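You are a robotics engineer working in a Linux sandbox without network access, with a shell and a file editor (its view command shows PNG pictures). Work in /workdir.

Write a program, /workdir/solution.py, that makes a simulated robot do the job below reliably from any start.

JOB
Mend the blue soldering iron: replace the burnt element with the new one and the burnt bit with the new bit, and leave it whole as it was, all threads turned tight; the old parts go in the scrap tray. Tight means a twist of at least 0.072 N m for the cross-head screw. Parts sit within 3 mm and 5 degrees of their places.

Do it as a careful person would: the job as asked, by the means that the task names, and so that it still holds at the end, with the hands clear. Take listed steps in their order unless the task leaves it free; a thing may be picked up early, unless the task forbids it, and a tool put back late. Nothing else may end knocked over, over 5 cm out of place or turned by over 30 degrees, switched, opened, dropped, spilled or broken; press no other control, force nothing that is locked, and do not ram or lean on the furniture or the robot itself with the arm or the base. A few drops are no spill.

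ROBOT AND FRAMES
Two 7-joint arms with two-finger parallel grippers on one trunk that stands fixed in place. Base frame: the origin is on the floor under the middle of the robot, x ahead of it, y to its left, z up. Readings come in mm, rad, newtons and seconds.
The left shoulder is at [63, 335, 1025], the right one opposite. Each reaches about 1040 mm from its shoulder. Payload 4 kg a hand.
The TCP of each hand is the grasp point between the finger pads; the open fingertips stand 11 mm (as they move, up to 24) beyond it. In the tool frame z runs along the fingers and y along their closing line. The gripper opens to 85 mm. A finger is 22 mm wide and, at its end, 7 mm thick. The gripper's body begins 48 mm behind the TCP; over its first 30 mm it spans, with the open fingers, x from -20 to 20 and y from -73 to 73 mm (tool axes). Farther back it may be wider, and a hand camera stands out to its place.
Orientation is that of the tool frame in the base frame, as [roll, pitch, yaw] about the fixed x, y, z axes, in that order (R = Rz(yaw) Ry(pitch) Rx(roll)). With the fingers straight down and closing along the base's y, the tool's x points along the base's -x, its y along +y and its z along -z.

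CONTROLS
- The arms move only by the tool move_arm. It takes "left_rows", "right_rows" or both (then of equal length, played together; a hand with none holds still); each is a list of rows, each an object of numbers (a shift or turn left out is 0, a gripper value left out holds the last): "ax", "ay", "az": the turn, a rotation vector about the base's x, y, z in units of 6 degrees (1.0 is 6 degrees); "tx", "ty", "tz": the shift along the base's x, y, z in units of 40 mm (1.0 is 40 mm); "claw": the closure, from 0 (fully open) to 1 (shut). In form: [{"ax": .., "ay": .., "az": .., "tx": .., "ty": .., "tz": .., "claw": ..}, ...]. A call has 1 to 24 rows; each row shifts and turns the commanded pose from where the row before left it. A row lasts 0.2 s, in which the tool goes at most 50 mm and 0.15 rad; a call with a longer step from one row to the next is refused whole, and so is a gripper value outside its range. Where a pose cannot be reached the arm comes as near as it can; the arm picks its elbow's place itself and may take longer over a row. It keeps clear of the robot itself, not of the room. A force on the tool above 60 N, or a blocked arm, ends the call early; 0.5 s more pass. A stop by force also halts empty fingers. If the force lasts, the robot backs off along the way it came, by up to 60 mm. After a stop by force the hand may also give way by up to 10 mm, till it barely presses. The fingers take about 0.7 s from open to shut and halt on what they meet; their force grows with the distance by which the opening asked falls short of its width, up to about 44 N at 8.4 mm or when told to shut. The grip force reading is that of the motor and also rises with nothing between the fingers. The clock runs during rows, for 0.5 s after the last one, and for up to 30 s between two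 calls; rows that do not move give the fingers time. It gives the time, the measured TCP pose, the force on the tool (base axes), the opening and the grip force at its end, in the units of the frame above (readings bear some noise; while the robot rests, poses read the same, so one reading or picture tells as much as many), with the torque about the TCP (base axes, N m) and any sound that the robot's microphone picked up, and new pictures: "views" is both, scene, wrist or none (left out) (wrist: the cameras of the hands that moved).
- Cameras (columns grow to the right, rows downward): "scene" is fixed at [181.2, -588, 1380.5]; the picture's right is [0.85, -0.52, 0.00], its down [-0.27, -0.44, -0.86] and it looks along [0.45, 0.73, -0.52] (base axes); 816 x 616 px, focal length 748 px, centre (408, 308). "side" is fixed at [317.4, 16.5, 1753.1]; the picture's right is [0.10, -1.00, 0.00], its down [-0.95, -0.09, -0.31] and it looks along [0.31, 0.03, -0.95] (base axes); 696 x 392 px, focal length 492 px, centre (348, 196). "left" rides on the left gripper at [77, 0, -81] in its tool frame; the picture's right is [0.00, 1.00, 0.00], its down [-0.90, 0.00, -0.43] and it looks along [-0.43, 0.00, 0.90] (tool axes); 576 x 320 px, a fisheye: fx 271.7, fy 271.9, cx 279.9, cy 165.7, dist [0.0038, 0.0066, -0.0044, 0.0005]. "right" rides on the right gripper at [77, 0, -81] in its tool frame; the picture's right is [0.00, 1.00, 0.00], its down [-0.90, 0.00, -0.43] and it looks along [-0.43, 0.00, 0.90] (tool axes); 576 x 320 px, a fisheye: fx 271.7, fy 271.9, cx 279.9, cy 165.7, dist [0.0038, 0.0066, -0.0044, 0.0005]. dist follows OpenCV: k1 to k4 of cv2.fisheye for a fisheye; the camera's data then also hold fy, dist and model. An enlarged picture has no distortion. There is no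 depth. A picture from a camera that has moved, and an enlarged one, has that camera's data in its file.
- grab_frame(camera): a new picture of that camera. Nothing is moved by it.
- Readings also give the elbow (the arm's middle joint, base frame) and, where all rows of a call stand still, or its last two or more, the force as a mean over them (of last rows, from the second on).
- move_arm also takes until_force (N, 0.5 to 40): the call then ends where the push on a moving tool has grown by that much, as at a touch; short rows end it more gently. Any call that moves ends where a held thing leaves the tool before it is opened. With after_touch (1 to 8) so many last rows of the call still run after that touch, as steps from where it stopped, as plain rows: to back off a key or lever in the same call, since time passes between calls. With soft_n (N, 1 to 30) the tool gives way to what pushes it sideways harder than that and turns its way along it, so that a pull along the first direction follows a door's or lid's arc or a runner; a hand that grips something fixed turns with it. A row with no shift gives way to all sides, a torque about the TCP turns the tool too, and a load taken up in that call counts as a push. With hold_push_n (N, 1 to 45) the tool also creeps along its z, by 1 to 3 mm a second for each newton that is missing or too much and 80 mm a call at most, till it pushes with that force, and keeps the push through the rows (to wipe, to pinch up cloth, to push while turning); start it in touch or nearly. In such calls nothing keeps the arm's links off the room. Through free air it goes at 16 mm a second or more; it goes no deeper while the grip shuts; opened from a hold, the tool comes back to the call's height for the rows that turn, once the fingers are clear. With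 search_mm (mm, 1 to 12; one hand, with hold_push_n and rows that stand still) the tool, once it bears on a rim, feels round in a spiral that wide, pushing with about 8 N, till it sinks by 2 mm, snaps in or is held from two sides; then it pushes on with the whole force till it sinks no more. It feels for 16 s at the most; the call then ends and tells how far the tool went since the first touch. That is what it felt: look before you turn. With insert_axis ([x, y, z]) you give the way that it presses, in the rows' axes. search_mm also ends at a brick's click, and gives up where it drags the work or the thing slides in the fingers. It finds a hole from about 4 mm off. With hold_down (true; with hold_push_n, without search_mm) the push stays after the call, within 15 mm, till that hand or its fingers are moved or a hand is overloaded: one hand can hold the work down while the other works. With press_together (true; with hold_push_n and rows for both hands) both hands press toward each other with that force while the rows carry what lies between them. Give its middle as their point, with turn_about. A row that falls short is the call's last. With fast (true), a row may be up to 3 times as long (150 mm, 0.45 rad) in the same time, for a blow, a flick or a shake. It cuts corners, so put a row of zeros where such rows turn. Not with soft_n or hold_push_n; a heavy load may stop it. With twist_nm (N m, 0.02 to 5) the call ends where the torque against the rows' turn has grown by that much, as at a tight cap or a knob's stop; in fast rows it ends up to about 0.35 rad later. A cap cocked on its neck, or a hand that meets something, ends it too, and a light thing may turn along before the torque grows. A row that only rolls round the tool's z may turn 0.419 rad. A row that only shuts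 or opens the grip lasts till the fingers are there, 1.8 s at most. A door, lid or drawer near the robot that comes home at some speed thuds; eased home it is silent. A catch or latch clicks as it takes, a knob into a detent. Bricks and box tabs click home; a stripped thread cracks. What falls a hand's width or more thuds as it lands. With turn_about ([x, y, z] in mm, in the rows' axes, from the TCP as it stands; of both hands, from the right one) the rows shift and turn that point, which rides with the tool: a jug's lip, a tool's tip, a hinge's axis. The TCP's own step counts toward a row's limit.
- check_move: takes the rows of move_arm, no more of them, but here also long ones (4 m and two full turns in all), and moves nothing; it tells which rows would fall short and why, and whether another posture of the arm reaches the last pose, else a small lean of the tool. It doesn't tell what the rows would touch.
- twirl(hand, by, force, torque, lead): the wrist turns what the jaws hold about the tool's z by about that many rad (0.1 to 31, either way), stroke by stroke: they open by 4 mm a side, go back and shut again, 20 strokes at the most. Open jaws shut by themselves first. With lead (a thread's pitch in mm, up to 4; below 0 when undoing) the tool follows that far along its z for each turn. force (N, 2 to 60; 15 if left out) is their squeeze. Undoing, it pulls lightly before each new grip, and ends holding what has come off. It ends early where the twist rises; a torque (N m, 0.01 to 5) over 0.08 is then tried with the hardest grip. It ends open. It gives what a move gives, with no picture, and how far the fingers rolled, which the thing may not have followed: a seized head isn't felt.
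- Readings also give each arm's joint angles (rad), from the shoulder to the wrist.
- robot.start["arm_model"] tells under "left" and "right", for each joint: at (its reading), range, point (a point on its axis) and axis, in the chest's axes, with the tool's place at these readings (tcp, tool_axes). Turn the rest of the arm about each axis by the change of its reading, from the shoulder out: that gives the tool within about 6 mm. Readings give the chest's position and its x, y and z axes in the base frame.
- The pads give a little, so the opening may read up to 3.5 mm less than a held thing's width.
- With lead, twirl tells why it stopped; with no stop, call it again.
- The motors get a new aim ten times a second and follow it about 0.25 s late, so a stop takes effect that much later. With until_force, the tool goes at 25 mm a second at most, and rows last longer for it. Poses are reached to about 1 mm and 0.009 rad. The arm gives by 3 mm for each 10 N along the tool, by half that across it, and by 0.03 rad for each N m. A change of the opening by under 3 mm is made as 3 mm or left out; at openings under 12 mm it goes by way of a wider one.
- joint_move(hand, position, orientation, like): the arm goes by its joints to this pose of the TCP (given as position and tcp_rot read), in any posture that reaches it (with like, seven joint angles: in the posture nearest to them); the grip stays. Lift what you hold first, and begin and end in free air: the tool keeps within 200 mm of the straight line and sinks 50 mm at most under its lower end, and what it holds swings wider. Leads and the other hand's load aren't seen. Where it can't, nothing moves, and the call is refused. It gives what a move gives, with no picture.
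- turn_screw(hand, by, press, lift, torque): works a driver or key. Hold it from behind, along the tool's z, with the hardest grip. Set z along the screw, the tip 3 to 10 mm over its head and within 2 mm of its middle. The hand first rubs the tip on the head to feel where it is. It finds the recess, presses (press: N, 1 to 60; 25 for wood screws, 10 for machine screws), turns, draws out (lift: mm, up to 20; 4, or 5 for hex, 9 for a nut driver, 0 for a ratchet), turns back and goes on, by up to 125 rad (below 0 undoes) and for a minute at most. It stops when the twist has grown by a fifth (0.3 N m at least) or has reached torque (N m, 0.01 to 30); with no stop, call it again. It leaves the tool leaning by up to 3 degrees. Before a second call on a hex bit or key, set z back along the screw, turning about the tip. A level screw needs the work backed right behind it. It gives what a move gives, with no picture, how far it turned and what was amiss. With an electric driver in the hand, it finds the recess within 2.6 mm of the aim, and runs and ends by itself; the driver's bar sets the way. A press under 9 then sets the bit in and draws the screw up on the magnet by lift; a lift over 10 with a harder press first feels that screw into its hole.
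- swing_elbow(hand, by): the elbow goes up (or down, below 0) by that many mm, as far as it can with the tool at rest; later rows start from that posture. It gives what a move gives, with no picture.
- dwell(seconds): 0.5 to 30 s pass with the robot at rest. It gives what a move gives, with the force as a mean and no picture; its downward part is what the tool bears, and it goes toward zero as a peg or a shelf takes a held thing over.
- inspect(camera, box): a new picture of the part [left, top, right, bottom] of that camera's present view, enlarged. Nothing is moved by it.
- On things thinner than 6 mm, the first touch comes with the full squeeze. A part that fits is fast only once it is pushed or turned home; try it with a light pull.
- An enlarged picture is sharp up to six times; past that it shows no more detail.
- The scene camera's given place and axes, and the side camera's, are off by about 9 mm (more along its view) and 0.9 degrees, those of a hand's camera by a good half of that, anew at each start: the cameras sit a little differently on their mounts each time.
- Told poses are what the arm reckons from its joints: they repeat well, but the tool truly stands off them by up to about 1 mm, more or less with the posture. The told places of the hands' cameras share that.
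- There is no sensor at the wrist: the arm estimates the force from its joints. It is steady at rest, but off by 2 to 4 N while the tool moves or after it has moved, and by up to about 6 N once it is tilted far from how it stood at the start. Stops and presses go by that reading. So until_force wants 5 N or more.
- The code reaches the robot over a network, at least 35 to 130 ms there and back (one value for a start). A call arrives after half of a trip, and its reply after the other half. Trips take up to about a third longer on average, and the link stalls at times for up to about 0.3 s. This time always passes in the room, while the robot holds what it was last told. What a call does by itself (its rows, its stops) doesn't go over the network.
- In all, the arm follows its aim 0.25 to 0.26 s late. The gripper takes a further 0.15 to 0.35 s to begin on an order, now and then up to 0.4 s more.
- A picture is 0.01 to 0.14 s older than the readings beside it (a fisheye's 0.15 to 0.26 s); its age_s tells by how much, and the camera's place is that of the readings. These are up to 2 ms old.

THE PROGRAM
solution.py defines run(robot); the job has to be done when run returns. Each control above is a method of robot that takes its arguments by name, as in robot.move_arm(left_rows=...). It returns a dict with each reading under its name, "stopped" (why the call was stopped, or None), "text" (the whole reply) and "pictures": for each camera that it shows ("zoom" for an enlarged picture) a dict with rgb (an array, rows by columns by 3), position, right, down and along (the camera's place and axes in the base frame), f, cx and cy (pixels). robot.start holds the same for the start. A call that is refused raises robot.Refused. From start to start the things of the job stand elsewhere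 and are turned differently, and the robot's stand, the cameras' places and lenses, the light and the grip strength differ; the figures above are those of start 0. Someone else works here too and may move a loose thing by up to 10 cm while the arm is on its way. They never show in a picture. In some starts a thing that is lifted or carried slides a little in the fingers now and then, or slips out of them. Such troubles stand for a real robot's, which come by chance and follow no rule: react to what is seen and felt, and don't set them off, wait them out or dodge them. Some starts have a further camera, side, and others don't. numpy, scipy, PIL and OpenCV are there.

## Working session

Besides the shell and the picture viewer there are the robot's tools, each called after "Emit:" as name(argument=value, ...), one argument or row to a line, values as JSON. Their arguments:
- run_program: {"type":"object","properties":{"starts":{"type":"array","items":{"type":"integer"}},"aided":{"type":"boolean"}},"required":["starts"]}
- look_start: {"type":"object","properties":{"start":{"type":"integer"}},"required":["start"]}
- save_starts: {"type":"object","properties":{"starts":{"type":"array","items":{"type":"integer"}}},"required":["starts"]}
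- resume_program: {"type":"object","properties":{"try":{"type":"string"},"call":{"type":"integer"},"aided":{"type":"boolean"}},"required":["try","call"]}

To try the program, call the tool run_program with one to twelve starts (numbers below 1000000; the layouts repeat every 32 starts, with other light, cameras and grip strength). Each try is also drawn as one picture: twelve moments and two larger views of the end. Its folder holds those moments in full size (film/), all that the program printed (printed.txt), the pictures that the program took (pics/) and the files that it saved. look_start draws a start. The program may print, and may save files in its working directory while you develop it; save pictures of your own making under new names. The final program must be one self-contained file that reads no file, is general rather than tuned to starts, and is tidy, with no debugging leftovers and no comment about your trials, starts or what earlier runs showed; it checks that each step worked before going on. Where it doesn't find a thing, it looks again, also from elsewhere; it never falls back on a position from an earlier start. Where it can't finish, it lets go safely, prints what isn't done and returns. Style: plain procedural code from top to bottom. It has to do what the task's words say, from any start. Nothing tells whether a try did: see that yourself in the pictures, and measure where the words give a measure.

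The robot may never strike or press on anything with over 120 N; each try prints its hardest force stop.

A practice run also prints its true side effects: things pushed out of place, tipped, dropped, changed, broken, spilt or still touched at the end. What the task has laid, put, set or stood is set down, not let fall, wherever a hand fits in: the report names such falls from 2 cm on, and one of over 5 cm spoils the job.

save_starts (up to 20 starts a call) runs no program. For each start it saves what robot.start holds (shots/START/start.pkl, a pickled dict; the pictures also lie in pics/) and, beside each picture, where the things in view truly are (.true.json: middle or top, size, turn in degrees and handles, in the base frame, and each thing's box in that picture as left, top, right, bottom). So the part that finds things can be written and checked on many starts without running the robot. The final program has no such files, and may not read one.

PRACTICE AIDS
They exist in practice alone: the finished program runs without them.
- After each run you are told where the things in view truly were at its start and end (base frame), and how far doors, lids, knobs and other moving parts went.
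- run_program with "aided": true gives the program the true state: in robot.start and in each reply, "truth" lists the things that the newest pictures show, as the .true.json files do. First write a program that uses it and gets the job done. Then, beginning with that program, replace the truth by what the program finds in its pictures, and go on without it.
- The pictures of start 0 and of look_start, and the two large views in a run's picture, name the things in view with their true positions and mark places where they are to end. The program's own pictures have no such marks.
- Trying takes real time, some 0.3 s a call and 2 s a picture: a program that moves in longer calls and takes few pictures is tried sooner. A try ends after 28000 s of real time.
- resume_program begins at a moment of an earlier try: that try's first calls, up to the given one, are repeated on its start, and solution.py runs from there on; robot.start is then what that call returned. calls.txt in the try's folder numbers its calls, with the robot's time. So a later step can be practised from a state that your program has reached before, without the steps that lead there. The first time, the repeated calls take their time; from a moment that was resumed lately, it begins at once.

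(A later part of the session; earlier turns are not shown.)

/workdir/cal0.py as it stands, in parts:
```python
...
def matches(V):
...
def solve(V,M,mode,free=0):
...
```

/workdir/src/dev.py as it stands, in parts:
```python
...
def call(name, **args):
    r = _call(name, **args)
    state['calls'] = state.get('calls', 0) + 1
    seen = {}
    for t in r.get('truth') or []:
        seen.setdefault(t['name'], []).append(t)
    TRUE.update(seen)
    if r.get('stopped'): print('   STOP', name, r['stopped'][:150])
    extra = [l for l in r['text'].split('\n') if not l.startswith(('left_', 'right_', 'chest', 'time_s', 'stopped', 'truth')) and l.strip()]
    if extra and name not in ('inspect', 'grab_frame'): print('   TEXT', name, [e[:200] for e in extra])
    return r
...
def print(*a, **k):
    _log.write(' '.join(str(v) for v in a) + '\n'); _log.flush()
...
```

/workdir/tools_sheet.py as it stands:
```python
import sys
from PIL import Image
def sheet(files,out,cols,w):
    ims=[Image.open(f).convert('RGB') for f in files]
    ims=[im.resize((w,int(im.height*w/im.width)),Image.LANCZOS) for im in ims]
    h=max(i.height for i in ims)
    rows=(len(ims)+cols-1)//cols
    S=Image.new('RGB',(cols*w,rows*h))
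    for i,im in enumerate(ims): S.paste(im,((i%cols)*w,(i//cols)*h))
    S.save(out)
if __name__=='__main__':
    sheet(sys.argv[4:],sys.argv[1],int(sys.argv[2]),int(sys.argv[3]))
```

```bash
cd /workdir; cut -c1-210 runs/018_start0/log.txt | sed 's/ q \[.*//' ; python3 tools_sheet.py tmp/a.png 4 480 runs/018_start0/pics/*zoom.png
```

```text
   TEXT move_arm ["left joints allow a turn about the tool's z of: [5.76, -1.047]"]
   TEXT move_arm ["left joints allow a turn about the tool's z of: [5.236, -0.873]"]
parked t 274.9 left [ 379.4  430.3 1120. ] F [ 1.6 -0.2 -2.7] M [-0.09  0.1   0.06] w 33.5
   TEXT move_arm ["right joints allow a turn about the tool's z of: [5.76, -2.793]"]
chosen 180 1
   TEXT move_arm ["right joints allow a turn about the tool's z of: [3.491, -2.618]"]
   TEXT move_arm ["right joints allow a turn about the tool's z of: [3.491, -2.618]"]
   TEXT move_arm ["right joints allow a turn about the tool's z of: [3.491, -2.618]"]
at t 287.9 right [584.3 119.9 905.2] F [-0.3 -1.2  0.8] M [-0.09 -0.07  0.32] w 16.8
      foot  true [603.0, 120.0, 887.0] 0 [877.0, 896.0]
   TEXT move_arm ["right joints allow a turn about the tool's z of: [3.491, -2.618]"]
shut t 289.3 right [583.9 120.4 905.5] F [1.6 1.6 0.2] M [-0.09 -0.06  0.2 ] w 8.8
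      foot [602.68 120.55 877.36] true [603.0, 120.0, 887.0] 0 [878.0, 897.0]
   TEXT move_arm ["right joints allow a turn about the tool's z of: [3.665, -2.443]"]
lifted t 290.9 right [584.2 119.4 922. ] F [ 0.8 -2.8  0.7] M [-0.11 -0.03  0.42] w 8.8
      foot [602.9  119.47 893.8 ] true [603.0, 119.0, 904.0] 1 [894.0, 913.0]
   TEXT move_arm ["right joints allow a turn about the tool's z of: [3.665, -2.443]"]
   TEXT move_arm ["right joints allow a turn about the tool's z of: [3.491, -2.443]"]
   TEXT move_arm ["right joints allow a turn about the tool's z of: [3.491, -2.443]"]
above [0 0 0] t 293.6 right [584.3 120.1 912.3] F [-0.7 -1.6  1. ] M [-0.12  0.02  0.29] w 8.8
      foot [603.   120.17 884.1 ] true [603.0, 119.0, 894.0] 1 [884.0, 903.0]
   TEXT move_arm ["right joints allow a turn about the tool's z of: [3.491, -2.618]"]
  down t 295.5 right [584.1 120.6 905.2] F [-0.6 -1.   4.4] M [-0.14 -0.06  0.23] w 8.8
      foot [602.94 120.66 877.09] true [603.0, 120.0, 887.0] 0 [877.0, 896.0]
   TEXT move_arm ["right joints allow a turn about the tool's z of: [3.665, -2.443]"]
   TEXT move_arm ["right joints allow a turn about the tool's z of: [3.665, -2.443]"]
   TEXT move_arm ["right joints allow a turn about the tool's z of: [3.665, -2.443]"]
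   TEXT move_arm ["right joints allow a turn about the tool's z of: [3.665, -2.443]"]
   TEXT move_arm ["right joints allow a turn about the tool's z of: [3.665, -2.443]"]
   TEXT move_arm ["right joints allow a turn about the tool's z of: [3.491, -2.443]"]
   TEXT move_arm ["right joints allow a turn about the tool's z of: [3.491, -2.443]"]
   TEXT move_arm ["right joints allow a turn about the tool's z of: [3.491, -2.443]"]
   TEXT move_arm ["right joints allow a turn about the tool's z of: [3.491, -2.443]"]
above [0.  0.8 0. ] t 303.6 right [584.  121.2 912.1] F [ 1.6 -3.   0.2] M [ 0.   -0.03  0.48] w 8.8
      foot [602.7  121.26 883.9 ] true [603.0, 120.0, 894.0] 1 [884.0, 903.0]
   STOP move_arm stopped in row 6 (right hand): the force on the tool changed by as much as was asked; the commanded pose now lies on the row's line, as far along as t
   TEXT move_arm ["right joints allow a turn about the tool's z of: [3.491, -2.618]"]
  down t 305.8 right [584.  120.9 905.3] F [ 1.1 -1.7  1.5] M [ 0.1  -0.05  0.32] w 8.8
      foot [602.81 120.91 877.17] true [603.0, 120.0, 887.0] 0 [877.0, 896.0]
   TEXT move_arm ["right joints allow a turn about the tool's z of: [3.665, -2.443]"]
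   TEXT move_arm ["right joints allow a turn about the tool's z of: [3.665, -2.443]"]
   TEXT move_arm ["right joints allow a turn about the tool's z of: [3.665, -2.443]"]
   TEXT move_arm ["right joints allow a turn about the tool's z of: [3.665, -2.443]"]
   TEXT move_arm ["right joints allow a turn about the tool's z of: [3.665, -2.443]"]
   TEXT move_arm ["right joints allow a turn about the tool's z of: [3.665, -2.443]"]
   TEXT move_arm ["right joints allow a turn about the tool's z of: [3.491, -2.443]"]
   TEXT move_arm ["right joints allow a turn about the tool's z of: [3.491, -2.443]"]
   TEXT move_arm ["right joints allow a turn about the tool's z of: [3.491, -2.443]"]
above [0.8 0.  0. ] t 314.1 right [584.7 119.9 912. ] F [ 1.4 -1.6  0.9] M [-0.03  0.07  0.43] w 8.8
      foot [603.46 120.01 883.84] true [604.0, 119.0, 893.0] 1 [884.0, 903.0]
   TEXT move_arm ["right joints allow a turn about the tool's z of: [3.491, -2.618]"]
  down t 315.9 right [584.5 120.6 905.1] F [ 0.7 -0.3  5.5] M [-0.07  0.07  0.59] w 8.8
      foot [603.37 120.8  877.01] true [603.0, 120.0, 887.0] 0 [877.0, 896.0]
   TEXT move_arm ["right joints allow a turn about the tool's z of: [3.665, -2.443]"]
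   TEXT move_arm ["right joints allow a turn about the tool's z of: [3.665, -2.443]"]
   TEXT move_arm ["right joints allow a turn about the tool's z of: [3.665, -2.443]"]
   TEXT move_arm ["right joints allow a turn about the tool's z of: [3.665, -2.443]"]
   TEXT move_arm ["right joints allow a turn about the tool's z of: [3.665, -2.443]"]
   TEXT move_arm ["right joints allow a turn about the tool's z of: [3.491, -2.618]"]
   TEXT move_arm ["right joints allow a turn about the tool's z of: [3.491, -2.618]"]
   TEXT move_arm ["right joints allow a turn about the tool's z of: [3.491, -2.618]"]
   TEXT move_arm ["right joints allow a turn about the tool's z of: [3.491, -2.618]"]
above [ 0.  -1.5  0. ] t 324.3 right [584.5 117.1 911.5] F [ 0.7 -0.7  1.8] M [-0.17  0.11  0.22] w 8.8
      foot [603.26 117.18 883.34] true [603.0, 116.0, 893.0] 0 [883.0, 902.0]
   STOP move_arm stopped in row 5 (right hand): the force on the tool changed by as much as was asked; the commanded pose now lies on the row's line, as far along as t
   TEXT move_arm ["right joints allow a turn about the tool's z of: [3.491, -2.618]"]
  down t 326.0 right [584.2 117.4 910.5] F [ 0.1 -1.8  1.3] M [-0.13 -0.07  0.38] w 8.8
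      foot [603.1  117.55 882.43] true [603.0, 117.0, 892.0] 1 [882.0, 902.0]
   STOP move_arm stopped in row 2 (right hand): it sank and bears again, or is held from two sides; the commanded pose is now the measured one
   TEXT move_arm ["right joints allow a turn about the tool's z of: [3.491, -2.443]", 'the right tool went since the first touch: [-2.6, 4.6, -5.2]']
  search t 332.0 right [582.1 122.1 905.4] F [ 0.5 -1.7  3.2] M [-0.04  0.03  0.38] w 8.8
      foot [601.05 121.95 877.37] true [601.0, 121.0, 887.0] 7 [877.0, 897.0]
   TEXT move_arm ["right joints allow a turn about the tool's z of: [3.665, -2.443]"]
   TEXT move_arm ["right joints allow a turn about the tool's z of: [3.665, -2.443]"]
   TEXT move_arm ["right joints allow a turn about the tool's z of: [3.665, -2.443]"]
   TEXT move_arm ["right joints allow a turn about the tool's z of: [3.665, -2.443]"]
   TEXT move_arm ["right joints allow a turn about the tool's z of: [3.491, -2.443]"]
   TEXT move_arm ["right joints allow a turn about the tool's z of: [3.491, -2.443]"]
above [-1.5  0.   0. ] t 337.6 right [582.5 119.9 912.3] F [ 1.2 -3.2  0.6] M [-0.07 -0.05  0.62] w 8.8
      foot [601.45 119.75 884.27] true [602.0, 119.0, 894.0] 7 [884.0, 904.0]
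   TEXT move_arm ["right joints allow a turn about the tool's z of: [3.491, -2.618]"]
  down t 339.4 right [582.4 120.8 904.9] F [ 2.2 -1.2  3.9] M [-0.06 -0.24  0.46] w 8.8
      foot [601.49 120.83 876.96] true [603.0, 120.0, 887.0] 0 [877.0, 896.0]
   TEXT move_arm ["right joints allow a turn about the tool's z of: [3.491, -2.443]"]
   TEXT move_arm ["right joints allow a turn about the tool's z of: [3.665, -2.443]"]
   TEXT move_arm ["right joints allow a turn about the tool's z of: [3.665, -2.443]"]
   TEXT move_arm ["right joints allow a turn about the tool's z of: [3.665, -2.443]"]
   TEXT move_arm ["right joints allow a turn about the tool's z of: [3.665, -2.443]"]
above [1.8 1.8 0. ] t 344.2 right [586.1 121.8 911.8] F [-0.1 -2.7  1.6] M [0.   0.05 0.66] w 8.8
      foot [605.05 121.65 883.77] true [607.0, 121.0, 893.0] 0 [884.0, 903.0]
   STOP move_arm stopped in row 6 (right hand): the force on the tool changed by as much as was asked; the commanded pose now lies on the row's line, as far along as t
   TEXT move_arm ["right joints allow a turn about the tool's z of: [3.665, -2.443]"]
  down t 346.1 right [585.8 122.1 910.1] F [ 1.1 -3.   0.9] M [ 0.02 -0.07  0.71] w 8.8
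      foot [604.75 121.96 882.07] true [606.0, 121.0, 892.0] 0 [882.0, 902.0]
   STOP move_arm stopped in row 2 (right hand): the held thing left the tool; the commanded pose is now the measured one
   TEXT move_arm ["right joints allow a turn about the tool's z of: [3.491, -2.443]", 'the right tool went since the first touch: [-6.4, 4.4, -8.8]']
```

View /workdir/tmp/a.png

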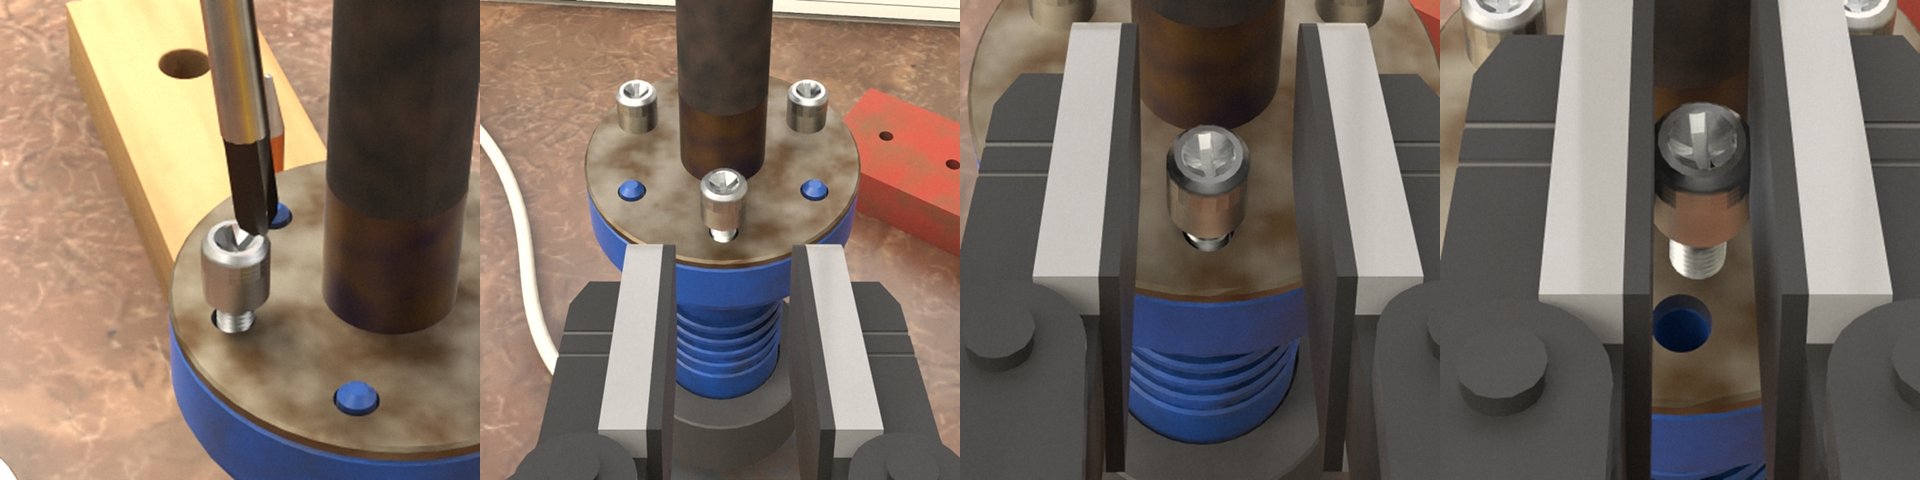

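```bash
cd /workdir; sed -i "s/'stopped', 'truth')) and/'stopped', 'truth', 'left joints', 'right joints')) and/" src/dev.py; cat > t1.py <<'EOF'
import pickle,numpy as np,cal0
from scipy.spatial.transform import Rotation as Rot
np.set_printoptions(precision=2,suppress=True,linewidth=200)
for st in (1,8,17):
    D=pickle.load(open(f'runs/010_start{st}/D.pkl','rb'))
    for h in('left','right'):
        V=[(list(pics.values())[0],s[h][0],s[h][1]) for tag,s,pics,*_ in D if tag==('survey',h)]
        print(st,h,*[np.r_[(p['position']-P)@R,np.degrees(Rot.from_matrix(R.T@np.array([p['right'],p['down'],p['along']]).T@cal0.CR.T).as_rotvec())] for p,P,R in V])
        for p,_,_ in V: p['cx']-=.5;p['cy']-=.5
        M=cal0.matches(V)
        for mode in('cam','tcp'): print('   ',mode,*cal0.solve(V,M,mode))
print(V[0][0]['position'],V[0][0]['right'],V[0][1],V[0][0].keys())
EOF
python3 t1.py
```

```text
1 left [ 77.35  -0.34 -81.06  -0.01  -0.14   0.  ] [ 76.63  -0.33 -80.99   0.01  -0.09  -0.08] [ 76.58  -0.41 -80.7   -0.    -0.06  -0.07] [ 76.02   0.3  -80.85   0.01   0.01  -0.09]
    cam [  2.49  -5.25   5.24  -0.14  -0.34   0.03 740.5 ] 0.2648870527897998
    tcp [  2.67  -4.98   5.23  -0.11  -0.46   0.08 739.23] 0.2495502007381242
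1 right [ 76.39   0.34 -81.85   0.01  -0.1    0.01] [ 76.58   0.62 -81.78   0.03  -0.07  -0.02] [ 77.12  -0.4  -82.07   0.11  -0.1   -0.03] [ 76.76  -0.42 -81.81   0.04  -0.02  -0.02]
    cam [  0.86  -2.32 -10.96   0.44  -0.02  -0.16 741.77] 0.21664471091247378
    tcp [  0.35  -2.38 -10.66   0.45  -0.04  -0.18 738.8 ] 0.2578468536756145
8 left [ 77.67   0.11 -80.9   -0.07  -0.14   0.03] [ 77.26  -0.12 -80.62   0.07  -0.06  -0.07] [ 76.8   -0.76 -81.23  -0.04  -0.07  -0.05] [ 76.49  -0.19 -80.82  -0.07  -0.03  -0.06]
    cam [ -4.5    2.87   3.9    0.16  -0.41   0.21 738.94] 0.2571493962557065
    tcp [ -4.91   3.4    4.59   0.14  -0.46   0.44 740.86] 0.3011613896468498
8 right [ 76.68   0.01 -81.93   0.04  -0.08  -0.01] [ 76.9    0.18 -82.11   0.01  -0.15  -0.05] [ 77.3   -0.16 -81.89   0.13  -0.01  -0.08] [ 77.02   0.12 -81.87   0.05  -0.01  -0.03]
    cam [ -0.69  -2.03  -2.56   0.06  -0.06  -0.22 743.46] 0.1915398200601419
    tcp [ -0.71  -2.09  -3.27   0.1   -0.05  -0.47 736.03] 0.3017602445794762
17 left [ 76.55  -0.08 -80.95  -0.03   0.01   0.02] [ 76.14  -0.41 -80.87  -0.02  -0.03   0.03] [ 76.59   0.38 -81.04   0.1   -0.05   0.07] [ 77.49   0.36 -80.77   0.02  -0.11   0.02]
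    cam [ -0.01   2.76   3.09  -0.28   0.34  -0.33 737.47] 0.2585717319451078
    tcp [  0.2    3.09   2.03  -0.28   0.26  -0.12 738.3 ] 0.31761329089851753
17 right [ 77.37  -0.02 -81.85   0.05  -0.06   0.01] [ 77.28  -0.22 -81.77  -0.07   0.05   0.02] [ 77.1    0.3  -81.9   -0.1   -0.02   0.02] [ 76.68  -0.16 -81.85  -0.06  -0.13   0.05]
    cam [  1.77   2.74  -3.63   0.02   0.    -0.35 739.47] 0.29318113578723143
    tcp [  1.5    2.57  -2.85   0.04  -0.08  -0.49 739.76] 0.30646043667208006
[ 555.1 -216.  1162.1] [ 0.17 -0.99  0.  ] [ 479.1 -229.6 1080.1] dict_keys(['position', 'right', 'down', 'along', 'f', 'cx', 'cy', 'age_s', 'rgb'])
```

```bash
cd /workdir && ls && ls runs && cat src/p1.py
```

```text
cal0.py
cal1.py
cal2.py
e.py
kin.py
lib0.py
pics
runs
shots
solution.py
src
start0
t1.py
tmp
tools_sheet.py
vis0.py
002_start1
004_start0
005_start0
006_start0
007_start0
008_start0
009_start0
010_start1
010_start17
010_start20
010_start27
010_start5
010_start8
011_start0
012_start0
013_start0
014_start0
015_start0
016_start0
017_start0
017_start1
017_start2
017_start3
018_start0
"""Mend the soldering iron: change its element and its bit.

Lengths are in mm. A pose is a pair (position, rotation matrix). The frame of a
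round part has its origin at the part's foot and its z along the part's axis.
"""
import itertools

import cv2
import numpy as np
from scipy.optimize import least_squares
from scipy.spatial.transform import Rotation

X, Y, UP = np.eye(3)
HANDS = ("left", "right")
SIDE = {"left": 1, "right": -1}

state = {}      # the robot, its last reading, the cameras' mounts, the bench's height
things = {}     # name -> pose in the base frame, as last seen or set down
held = {}       # hand -> (name, pose in the tool frame)


class Failed(Exception):
    """A step did not work."""


class Dropped(Failed):
    """A thing has left the fingers."""


# ---------------------------------------------------------------- geometry

def unit(v):
    return v / np.linalg.norm(v, axis=-1, keepdims=True)


def turn(vector):
    return Rotation.from_rotvec(vector).as_matrix()


def turn_between(a, b):
    return Rotation.from_matrix(b @ np.swapaxes(a, -1, -2)).as_rotvec()


def about(axis, degrees):
    return turn(axis * np.radians(degrees))


def heading(degrees):
    return about(UP, degrees) @ X


def bearing(v):
    return np.degrees(np.arctan2(v[1], v[0]))


def join(a, b):
    return a[0] + a[1] @ b[0], a[1] @ b[1]


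def invert(a):
    return -a[1].T @ a[0], a[1].T


def place(frame, points):
    return np.asarray(points, float) @ frame[1].T + frame[0]


def shifted(frame, shift):
    return frame[0] + shift, frame[1]


def tool_axes(side, tilt):
    """The tool leans by tilt from straight down, its wrist toward the bearing side, its camera on top."""
    return about(UP, side) @ about(Y, tilt + 180)


# ---------------------------------------------------------------- readings and plain moves

def call(name, **args):
    reply = getattr(state["robot"], name)(**args)
    if "left_position" in reply:
        state["now"] = reply
    return reply


def reading(hand, name):
    return np.array(state["now"][hand + "_" + name], float)


def pose(hand):
    return reading(hand, "position"), Rotation.from_euler("xyz", reading(hand, "tcp_rot")).as_matrix()


def width(hand):
    return float(reading(hand, "gripper_width"))


def fingertip(opening):
    """How far the fingertips stand beyond the TCP."""
    return np.sqrt(57.5 ** 2 - (opening / 2 - 5.7) ** 2) - 33


def row(shift=(0, 0, 0), spin=(0, 0, 0)):
    values = np.r_[np.asarray(shift) / 40, np.degrees(spin) / 6]
    return dict(zip(("tx", "ty", "tz", "ax", "ay", "az"), values.tolist()))


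def check_grip(hand):
    if hand in held and width(hand) < THICKNESS[held[hand][0].split()[-1]] / 2:
        raise Dropped(held.pop(hand)[0])


def play(hand, rows, **how):
    """Run rows; tell why they were stopped, if they were."""
    for first in range(0, len(rows), 24):
        stopped = call("move_arm", **{hand + "_rows": rows[first:first + 24]}, **how)["stopped"]
        check_grip(hand)
        if stopped:
            return stopped
    return None


def shift_by(hand, shift, step=30, **how):
    count = int(np.linalg.norm(shift) / step) + 1
    return play(hand, [row(np.asarray(shift) / count)] * count, **how)


def move_to(hand, goal, step=30, **how):
    start = pose(hand)
    shift, spin = goal[0] - start[0], turn_between(start[1], goal[1])
    count = int(max(np.linalg.norm(shift) / step, np.linalg.norm(spin) / 0.14)) + 1
    return play(hand, [row(shift / count, spin / count)] * count, **how)


def settle(hand, point, goal, within=0.5, tries=4):
    """Nudge the tool until a point of the tool frame is at the goal."""
    for _ in range(tries):
        miss = goal - place(pose(hand), point)
        if np.linalg.norm(miss) < within:
            break
        shift_by(hand, 0.85 * miss)


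def set_fingers(hand, opening):
    call("move_arm", **{hand + "_rows": [{"claw": float(np.clip(1 - opening / 85, 0, 1))}]})


# ---------------------------------------------------------------- the arm's model

def chain(hand, angles):
    """Tool poses, joint points and joint axes for many sets of joint angles."""
    model = state["arms"][hand]
    axes = np.tile(np.array(state["now"]["chest axes"]).T, (len(angles), 1, 1))
    origin = np.tile(state["now"]["chest position"], (len(angles), 1))
    points, hinges = [], []
    for k in range(7):
        point, hinge = np.array(model["point"][k]), unit(np.array(model["axis"][k]))
        points.append(axes @ point + origin)
        hinges.append(axes @ hinge)
        axes = axes @ turn(np.outer(angles[:, k] - model["at"][k], hinge))
        origin = points[-1] - axes @ point
    return (axes @ model["tcp"] + origin, axes @ np.array(model["tool_axes"]).T,
            np.stack(points, 1), np.stack(hinges, 1))


def solve_joints(hand, angles, position, axes, rounds):
    """Damped inverse kinematics; gives the angles, the miss in mm and the nearness to a singular posture."""
    low, high = np.array(state["arms"][hand]["range"]).T
    for _ in range(rounds):
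        at, facing, points, hinges = chain(hand, angles)
        miss = np.hstack([(position - at) / 300, turn_between(facing, axes)])
        rates = np.concatenate([np.cross(hinges, at[:, None] - points) / 300, hinges], 2)
        gram = np.swapaxes(rates, 1, 2) @ rates
        step = (rates @ np.linalg.solve(gram + 1e-3 * np.eye(6), miss[..., None]))[..., 0]
        step /= np.maximum(1, np.abs(step).max(1, keepdims=True) / 0.5)
        angles = np.clip(angles + step, low + 0.06, high - 0.06)
    return angles, 300 * np.linalg.norm(miss, axis=1), np.sqrt(np.abs(np.linalg.eigvalsh(gram)[:, 0]))


def arm_balls(hand, angles, opening):
    """Balls that cover the hand and the forearm: their middles and radii."""
    at, facing, points, _ = chain(hand, angles)
    tip, half = fingertip(opening), opening / 2
    balls = [(77, 0, -105, 30), (45, 0, -120, 25), (0, 0, -70, 25)]
    balls += [(0, 0, z, 46) for z in (-115, -155, -195, -235, -275)] + [(0, 0, -310, 58)]
    for s in (-1, 1):
        balls += [(x, s * (half + y), tip - z, 0) for x in (-11, 11) for y, z in ((0, 0), (7, 0), (10, 18), (16, 38))]
        balls += [(0, s * (half + 12), tip - 55, 17), (0, s * (half / 3 + 40), -63, 21)]
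    balls = np.array(balls)
    middles = at[:, None] + balls[:, :3] @ np.swapaxes(facing, 1, 2)
    forearm = [points[:, 5] + (points[:, 3] - points[:, 5]) * f for f in (0.2, 0.4, 0.6, 0.8, 1)]
    return np.concatenate([middles, np.stack(forearm, 1)], 1), np.r_[balls[:, 3], [55] * 5]


def gaps(middles, radii, skip=()):
    """The room that each ball has from the bench and from the known things on it."""
    room = middles[..., 2] - state["bench"]
    for name, frame in things.items():
        if name in skip:
            continue
        for a, b, radius, top in BULK[name.split()[-1]]:
            a, b = place(frame, [a, b])
            run = (b - a)[:2]
            off = middles[..., :2] - a[:2]
            off = off - np.clip(off @ run / (run @ run + 1e-9), 0, 1)[..., None] * run
            out, over = np.linalg.norm(off, axis=-1) - radius, middles[..., 2] - max(a[2], b[2]) - top
            room = np.minimum(room, np.hypot(np.maximum(out, 0), np.maximum(over, 0))
                              + np.minimum(np.maximum(out, over), 0))
    return room - radii


def clearance(hand, angles, opening, skip=(), load=False):
    """The least room of the arm, and with load of what it holds, in each posture."""
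    middles, radii = arm_balls(hand, angles, opening)
    room = (gaps(middles, radii, skip) - np.minimum(radii, 30) / 3).min(1)
    other = HANDS[hand == "left"]
    theirs, their_radii = arm_balls(other, reading(other, "joint angles")[None], width(other))
    big, their_big = radii > 20, their_radii > 20
    apart = np.linalg.norm(middles[:, big, None] - theirs[0, their_big], axis=-1)
    room = np.minimum(room, (apart - radii[big, None] - their_radii[their_big]).min((1, 2)) - 10)
    if load and hand in held:
        name, grasp = held[hand]
        at, facing, _, _ = chain(hand, angles)
        ends = [(end, radius) for a, b, radius, _ in BULK[name.split()[-1]] for end in np.linspace(a, b, 4)]
        middles = at[:, None] + place(grasp, [end for end, _ in ends]) @ np.swapaxes(facing, 1, 2)
        room = np.minimum(room, gaps(middles, np.array([radius for _, radius in ends]), skip).min(1))
    return room


def rate_routes(hand, routes, opening, skip=()):
    """For each route, a list of tool poses: its cost and the best posture to begin it in."""
    here = reading(hand, "joint angles")
    seeds = [here] + [[here[0] / 2, 0.6, 0, 1.5, roll, pitch, spin] for roll, pitch in ((0, 1), (0, -0.6), (1.5, 1), (-1.5, 1))
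                      for spin in (-2, 0, 2)]
    positions = np.repeat([[p for p, _ in route] for route in routes], len(seeds), 0)
    axes = np.repeat([[a for _, a in route] for route in routes], len(seeds), 0)
    low, high = np.array(state["arms"][hand]["range"]).T
    first = angles = solve_joints(hand, np.tile(seeds, (len(routes), 1)), positions[:, 0], axes[:, 0], 20)[0]
    worst = np.zeros(len(angles))
    for k in range(positions.shape[1]):
        angles, miss, ease = solve_joints(hand, angles, positions[:, k], axes[:, k], 5)
        margin = np.minimum(angles - low, high - angles).min(1)
        room = clearance(hand, angles, opening, skip)
        worst = np.maximum(worst, 10 * np.maximum(miss - 0.5, 0) + 20 * np.maximum(0.3 - margin, 0)
                           + 60 * np.maximum(0.12 - ease, 0) + 10 * np.maximum(0.5 - room, 0)
                           + 0.15 * np.maximum(12 - room, 0) + np.maximum(np.abs(angles[:, 2]) - 0.8, 0))
    cost = (worst + 0.3 * np.abs(first - here).max(1)).reshape(len(routes), -1)
    return cost.min(1), first.reshape(len(routes), -1, 7)[np.arange(len(routes)), cost.argmin(1)]


def travel(hand, goal):
    """Go by the joints to a posture, on the lowest way that is clear."""
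    ends = np.array([reading(hand, "joint angles"), goal])
    at, facing, points, _ = chain(hand, ends)
    inward = unit((points[:, 1] - at) * (1, 1, 0))
    ways = [ends]
    for height, back in ((100, 0), (160, 0), (220, 0), (290, 0), (290, 80), (360, 60), (360, 160)):
        raised = at + back * inward
        raised[:, 2] = np.maximum(at[:, 2], state["bench"] + height)
        ways.append(np.vstack([ends[0], solve_joints(hand, ends, raised, facing, 10)[0], ends[1]]))
    wanted = min(20, clearance(hand, ends, width(hand), load=True).min() - 2)
    rooms = [clearance(hand, np.vstack([np.linspace(a, b, 25) for a, b in zip(way, way[1:])]), width(hand), load=True).min()
             for way in ways]
    way = ways[int(np.argmax(np.minimum(rooms, wanted)))]
    if max(rooms) < min(wanted, 3):
        raise Failed("no clear way for the %s arm" % hand)
    for a, b in zip(way, way[1:]):
        for angles in np.linspace(a, b, int(np.ceil(np.abs(b - a)[:6].max() / 1.0 - 0.005)) + 1)[1:]:
            at, facing, _, _ = chain(hand, angles[None])
            stopped = call("joint_move", hand=hand, position=at[0].tolist(), like=angles.tolist(),
                           orientation=Rotation.from_matrix(facing[0]).as_euler("xyz").tolist())["stopped"]
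            check_grip(hand)
            if stopped:
                raise Failed("the %s arm was stopped on its way" % hand)


def begin_route(hand, routes, opening, skip=(), extra=0):
    """Choose the best of the routes, go to its first pose and give its number."""
    costs, postures = rate_routes(hand, routes, opening, skip)
    best = int(np.argmin(costs + extra))
    if costs[best] > 12:
        raise Failed("the %s hand finds no way to get there" % hand)
    travel(hand, postures[best])
    return best


def park(hand):
    begin_route(hand, [[(np.array([380, 430 * SIDE[hand], state["bench"] + 380]), tool_axes(side, 10))]
                       for side in (120, 180, 240)], width(hand))
```

```bash
cd /workdir && cat src/p2.py src/dev.py e.py
```

```text
# ---------------------------------------------------------------- the things' shapes

THICKNESS = {"screw": 9, "bit": 8, "element": 18, "driver": 26}
# Room that a thing takes up: walls from a to b in its frame, their half width and their height above the line.
BULK = {
    "screw": [((0, 0, 3), (0, 0, 15), 4.5, 4)],
    "bit": [((0, 0, 4), (0, 0, 58), 4, 4)],
    "element": [((0, 0, 9), (0, 0, 90), 9, 9), ((-21, 0, 11), (21, 0, 11), 9, 1), ((0, -21, 11), (0, 21, 11), 9, 1)],
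    "driver": [((0, 0, 17), (0, 0, 87), 17, 17), ((0, 0, 100), (0, 0, 201), 3, 3)],
    "iron": [((0, 0, 0), (0, 0, 0), 30, 0), ((-10, 0, -60), (10, 0, -60), 48, 0)],
    "tray": [(a, b, 3, 25) for a, b in zip([(-77, -57, 0), (77, -57, 0), (77, 57, 0), (-77, 57, 0)],
                                          [(77, -57, 0), (77, 57, 0), (-77, 57, 0), (-77, -57, 0)])],
    "rack": [((-60, 0, 0), (60, 0, 0), 28, 22)],
    "spares": [((-50, 0, 0), (50, 0, 0), 28, 22)],
}


# ================= development only
import pickle, time
np.set_printoptions(precision=2, suppress=True, linewidth=200)
TRUE = {}
LOG = []
_call = call
def call(name, **args):
    r = _call(name, **args)
    state['calls'] = state.get('calls', 0) + 1
    seen = {}
    for t in r.get('truth') or []:
        seen.setdefault(t['name'], []).append(t)
    TRUE.update(seen)
    if r.get('stopped'): print('   STOP', name, r['stopped'][:150])
    extra = [l for l in r['text'].split('\n') if not l.startswith(('left_', 'right_', 'chest', 'time_s', 'stopped', 'truth', 'left joints', 'right joints')) and l.strip()]
    if extra and name not in ('inspect', 'grab_frame'): print('   TEXT', name, [e[:200] for e in extra])
    return r
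def say(tag, h):
    print(tag, 't', state['now']['time_s'], h, pose(h)[0], 'F', reading(h, 'wrist_force'), 'M', reading(h, 'moment'), 'w', width(h), 'q', reading(h, 'joint angles'))
def keep(tag, hand, r):
    pic = dict(list(r['pictures'].values())[0])
    LOG.append(dict(tag=tag, hand=hand, pic=pic, pose={h: pose(h) for h in HANDS}, w={h: width(h) for h in HANDS}, truth=r.get('truth')))
def dump():
    pickle.dump(dict(log=LOG, true=TRUE, arms=state['arms'], now={k: v for k, v in state['now'].items() if k != 'pictures'}), open('D.pkl', 'wb'))

_log = open('log.txt', 'w')
def print(*a, **k):
    _log.write(' '.join(str(v) for v in a) + '\n'); _log.flush()
def snap(tag, hand, point, half):
    p, R = pose(hand)
    d = (np.array(point, float) - p) @ R - (77, 0, -81)
    c = d @ np.array([[0, 1, 0], [-.9031, 0, -.4293], [-.4293, 0, .9031]]).T
    r = np.hypot(*c[:2]); uv = c[:2] / r * np.arctan2(r, c[2]) * 271.7 + (280, 166)
    s = min(159, half / np.linalg.norm(d) * 271.7)
    uv = np.clip(uv, s, np.array([576, 320]) - s)
    keep(tag, hand, call('inspect', camera=hand, box=[int(v) for v in (*(uv - s), *(uv + s))]))
def nearest(name, xy):
    return min(TRUE[name], key=lambda t: np.hypot(*(np.array(t['centre'][:2]) - xy[:2])))
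def grip_pose(frame, side, tilt, height, spot):
    axes = frame[1] @ tool_axes(side, tilt)
    return place(frame, (0, 0, height)) - axes @ spot, axes
def screw_grip(frame, side, tilt):
    c=max(0,(tilt-66)/8)+.5
    a=np.radians(tilt)
    return grip_pose(frame, side, tilt, 11, np.array([-11-c*np.cos(a),0,24.5-c*np.sin(a)]))
def backed(p,d): return p[0]-p[1][:,2]*d,p[1]
I3=np.eye(3)
def st(tag,xy):
    say(tag,'right'); t=nearest('cross-head screw',xy); 
    print('      foot',place(pose('right'),G[0]) if G else '', 'true',t['centre'],t['tilt'],t['foot_top_z'])
G=None
def fetch(frame,sides):
    global G
    h='right'
    set_fingers(h,17)
    grips=[screw_grip(frame,s,t) for s in sides for t in (66,74)]
    k=begin_route(h,[[backed(g,45),g,shifted(g,20*UP)] for g in grips],17)
    print('chosen',sides[k//2],k%2); g=grips[k]
    snap('pre',h,frame[0],45)
    move_to(h,backed(g,8)); move_to(h,g); settle(h,(0,0,20),place(g,(0,0,20))); st('at',frame[0])
    snap('at',h,frame[0],25)
    G=join(invert(pose(h)),frame)
    set_fingers(h,0); st('shut',frame[0])
    shift_by(h,16*UP,step=4); st('lifted',frame[0]); held[h]=('screw',G)
    snap('held',h,place(pose(h),G[0]),20)
def trial(foot,off,search=True):
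    h='right'
    settle(h,G[0],foot+UP*12+off); settle(h,G[0],foot+UP*7+off,.4); st('above %s'%off,foot)
    shift_by(h,-10*UP,step=2,until_force=6); st('  down',foot)
    if place(pose(h),G[0])[2]>foot[2]+1.5 and search:
        play(h,[row()]*2,hold_push_n=8,search_mm=3,insert_axis=[0,0,-1]); st('  search',foot)
def run(robot):
    global G
    state.update(robot=robot, now=robot.start, arms=pickle.load(open('/workdir/shots/0/start.pkl','rb'))['arm_model'], bench=740.)
    t0=time.time()
    F=lambda x,y,z,yaw=0:(np.array([x,y,z],float),about(UP,yaw))
    things.update({'iron':F(625,120,879),'old element':F(625,120,869),'new element':F(552,212,740),'new bit':F(655,275,746),'rack':F(726,-1,740,-124),'tray':F(656,-191,740,-108),'spares':F(654,320,740,-89)})
    shift_by('left',np.array([0,0,20.]));shift_by('left',np.array([-150,100,40.]))
    park('left'); say('parked','left')
    h='right'
    seat=F(603,120,877)
    fetch(seat,[160,180,200])
    for off in ((0,0),(0,.8),(.8,0),(0,-1.5),(-1.5,0),(1.8,1.8)):
        trial(seat[0],np.r_[off,0]); shift_by(h,14*UP,step=4)
    hole=place(things['rack'],(-30,0,13))
    move_to(h,backed(pose(h),40))
    sides=np.arange(0,360,15)
    goals=[join((hole,about(UP,s)),invert(G)) for s in sides]
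    k=begin_route(h,[[shifted(g,35*UP),shifted(g,UP*2),backed(g,30)] for g in goals],17); print('rack side',sides[k])
    snap('rack',h,hole,90)
    trial(hole+UP*4,np.zeros(3)); shift_by(h,-6*UP,step=2,until_force=6); st('  deeper',hole)
    snap('rack in',h,hole,25)
    set_fingers(h,17); st('open',hole); del held[h]
    move_to(h,backed(pose(h),40)); snap('parked',h,hole,25); st('away',hole)
    t=nearest('cross-head screw',hole)
    fetch((np.r_[hole[:2],t['foot_top_z'][0]],I3),list(np.arange(120,300,20)))
    shift_by(h,15*UP)
    sides=np.arange(0,360,5)
    goals=[join((seat[0],about(UP,s)),invert(G)) for s in sides]
    k=begin_route(h,[[backed(shifted(g,20*UP),30),shifted(g,20*UP),g,backed(g,30)] for g in goals],17); print('iron side',bearing(-goals[k][1][:,2]))
    snap('iron',h,seat[0],45)
    move_to(h,shifted(goals[k],20*UP))
    trial(seat[0],np.zeros(3))
    set_fingers(h,17); st('open',seat[0]); del held[h]
    move_to(h,backed(pose(h),40)); snap('back',h,seat[0],25); st('away',seat[0])
    dump()
    print('real',time.time()-t0)
```

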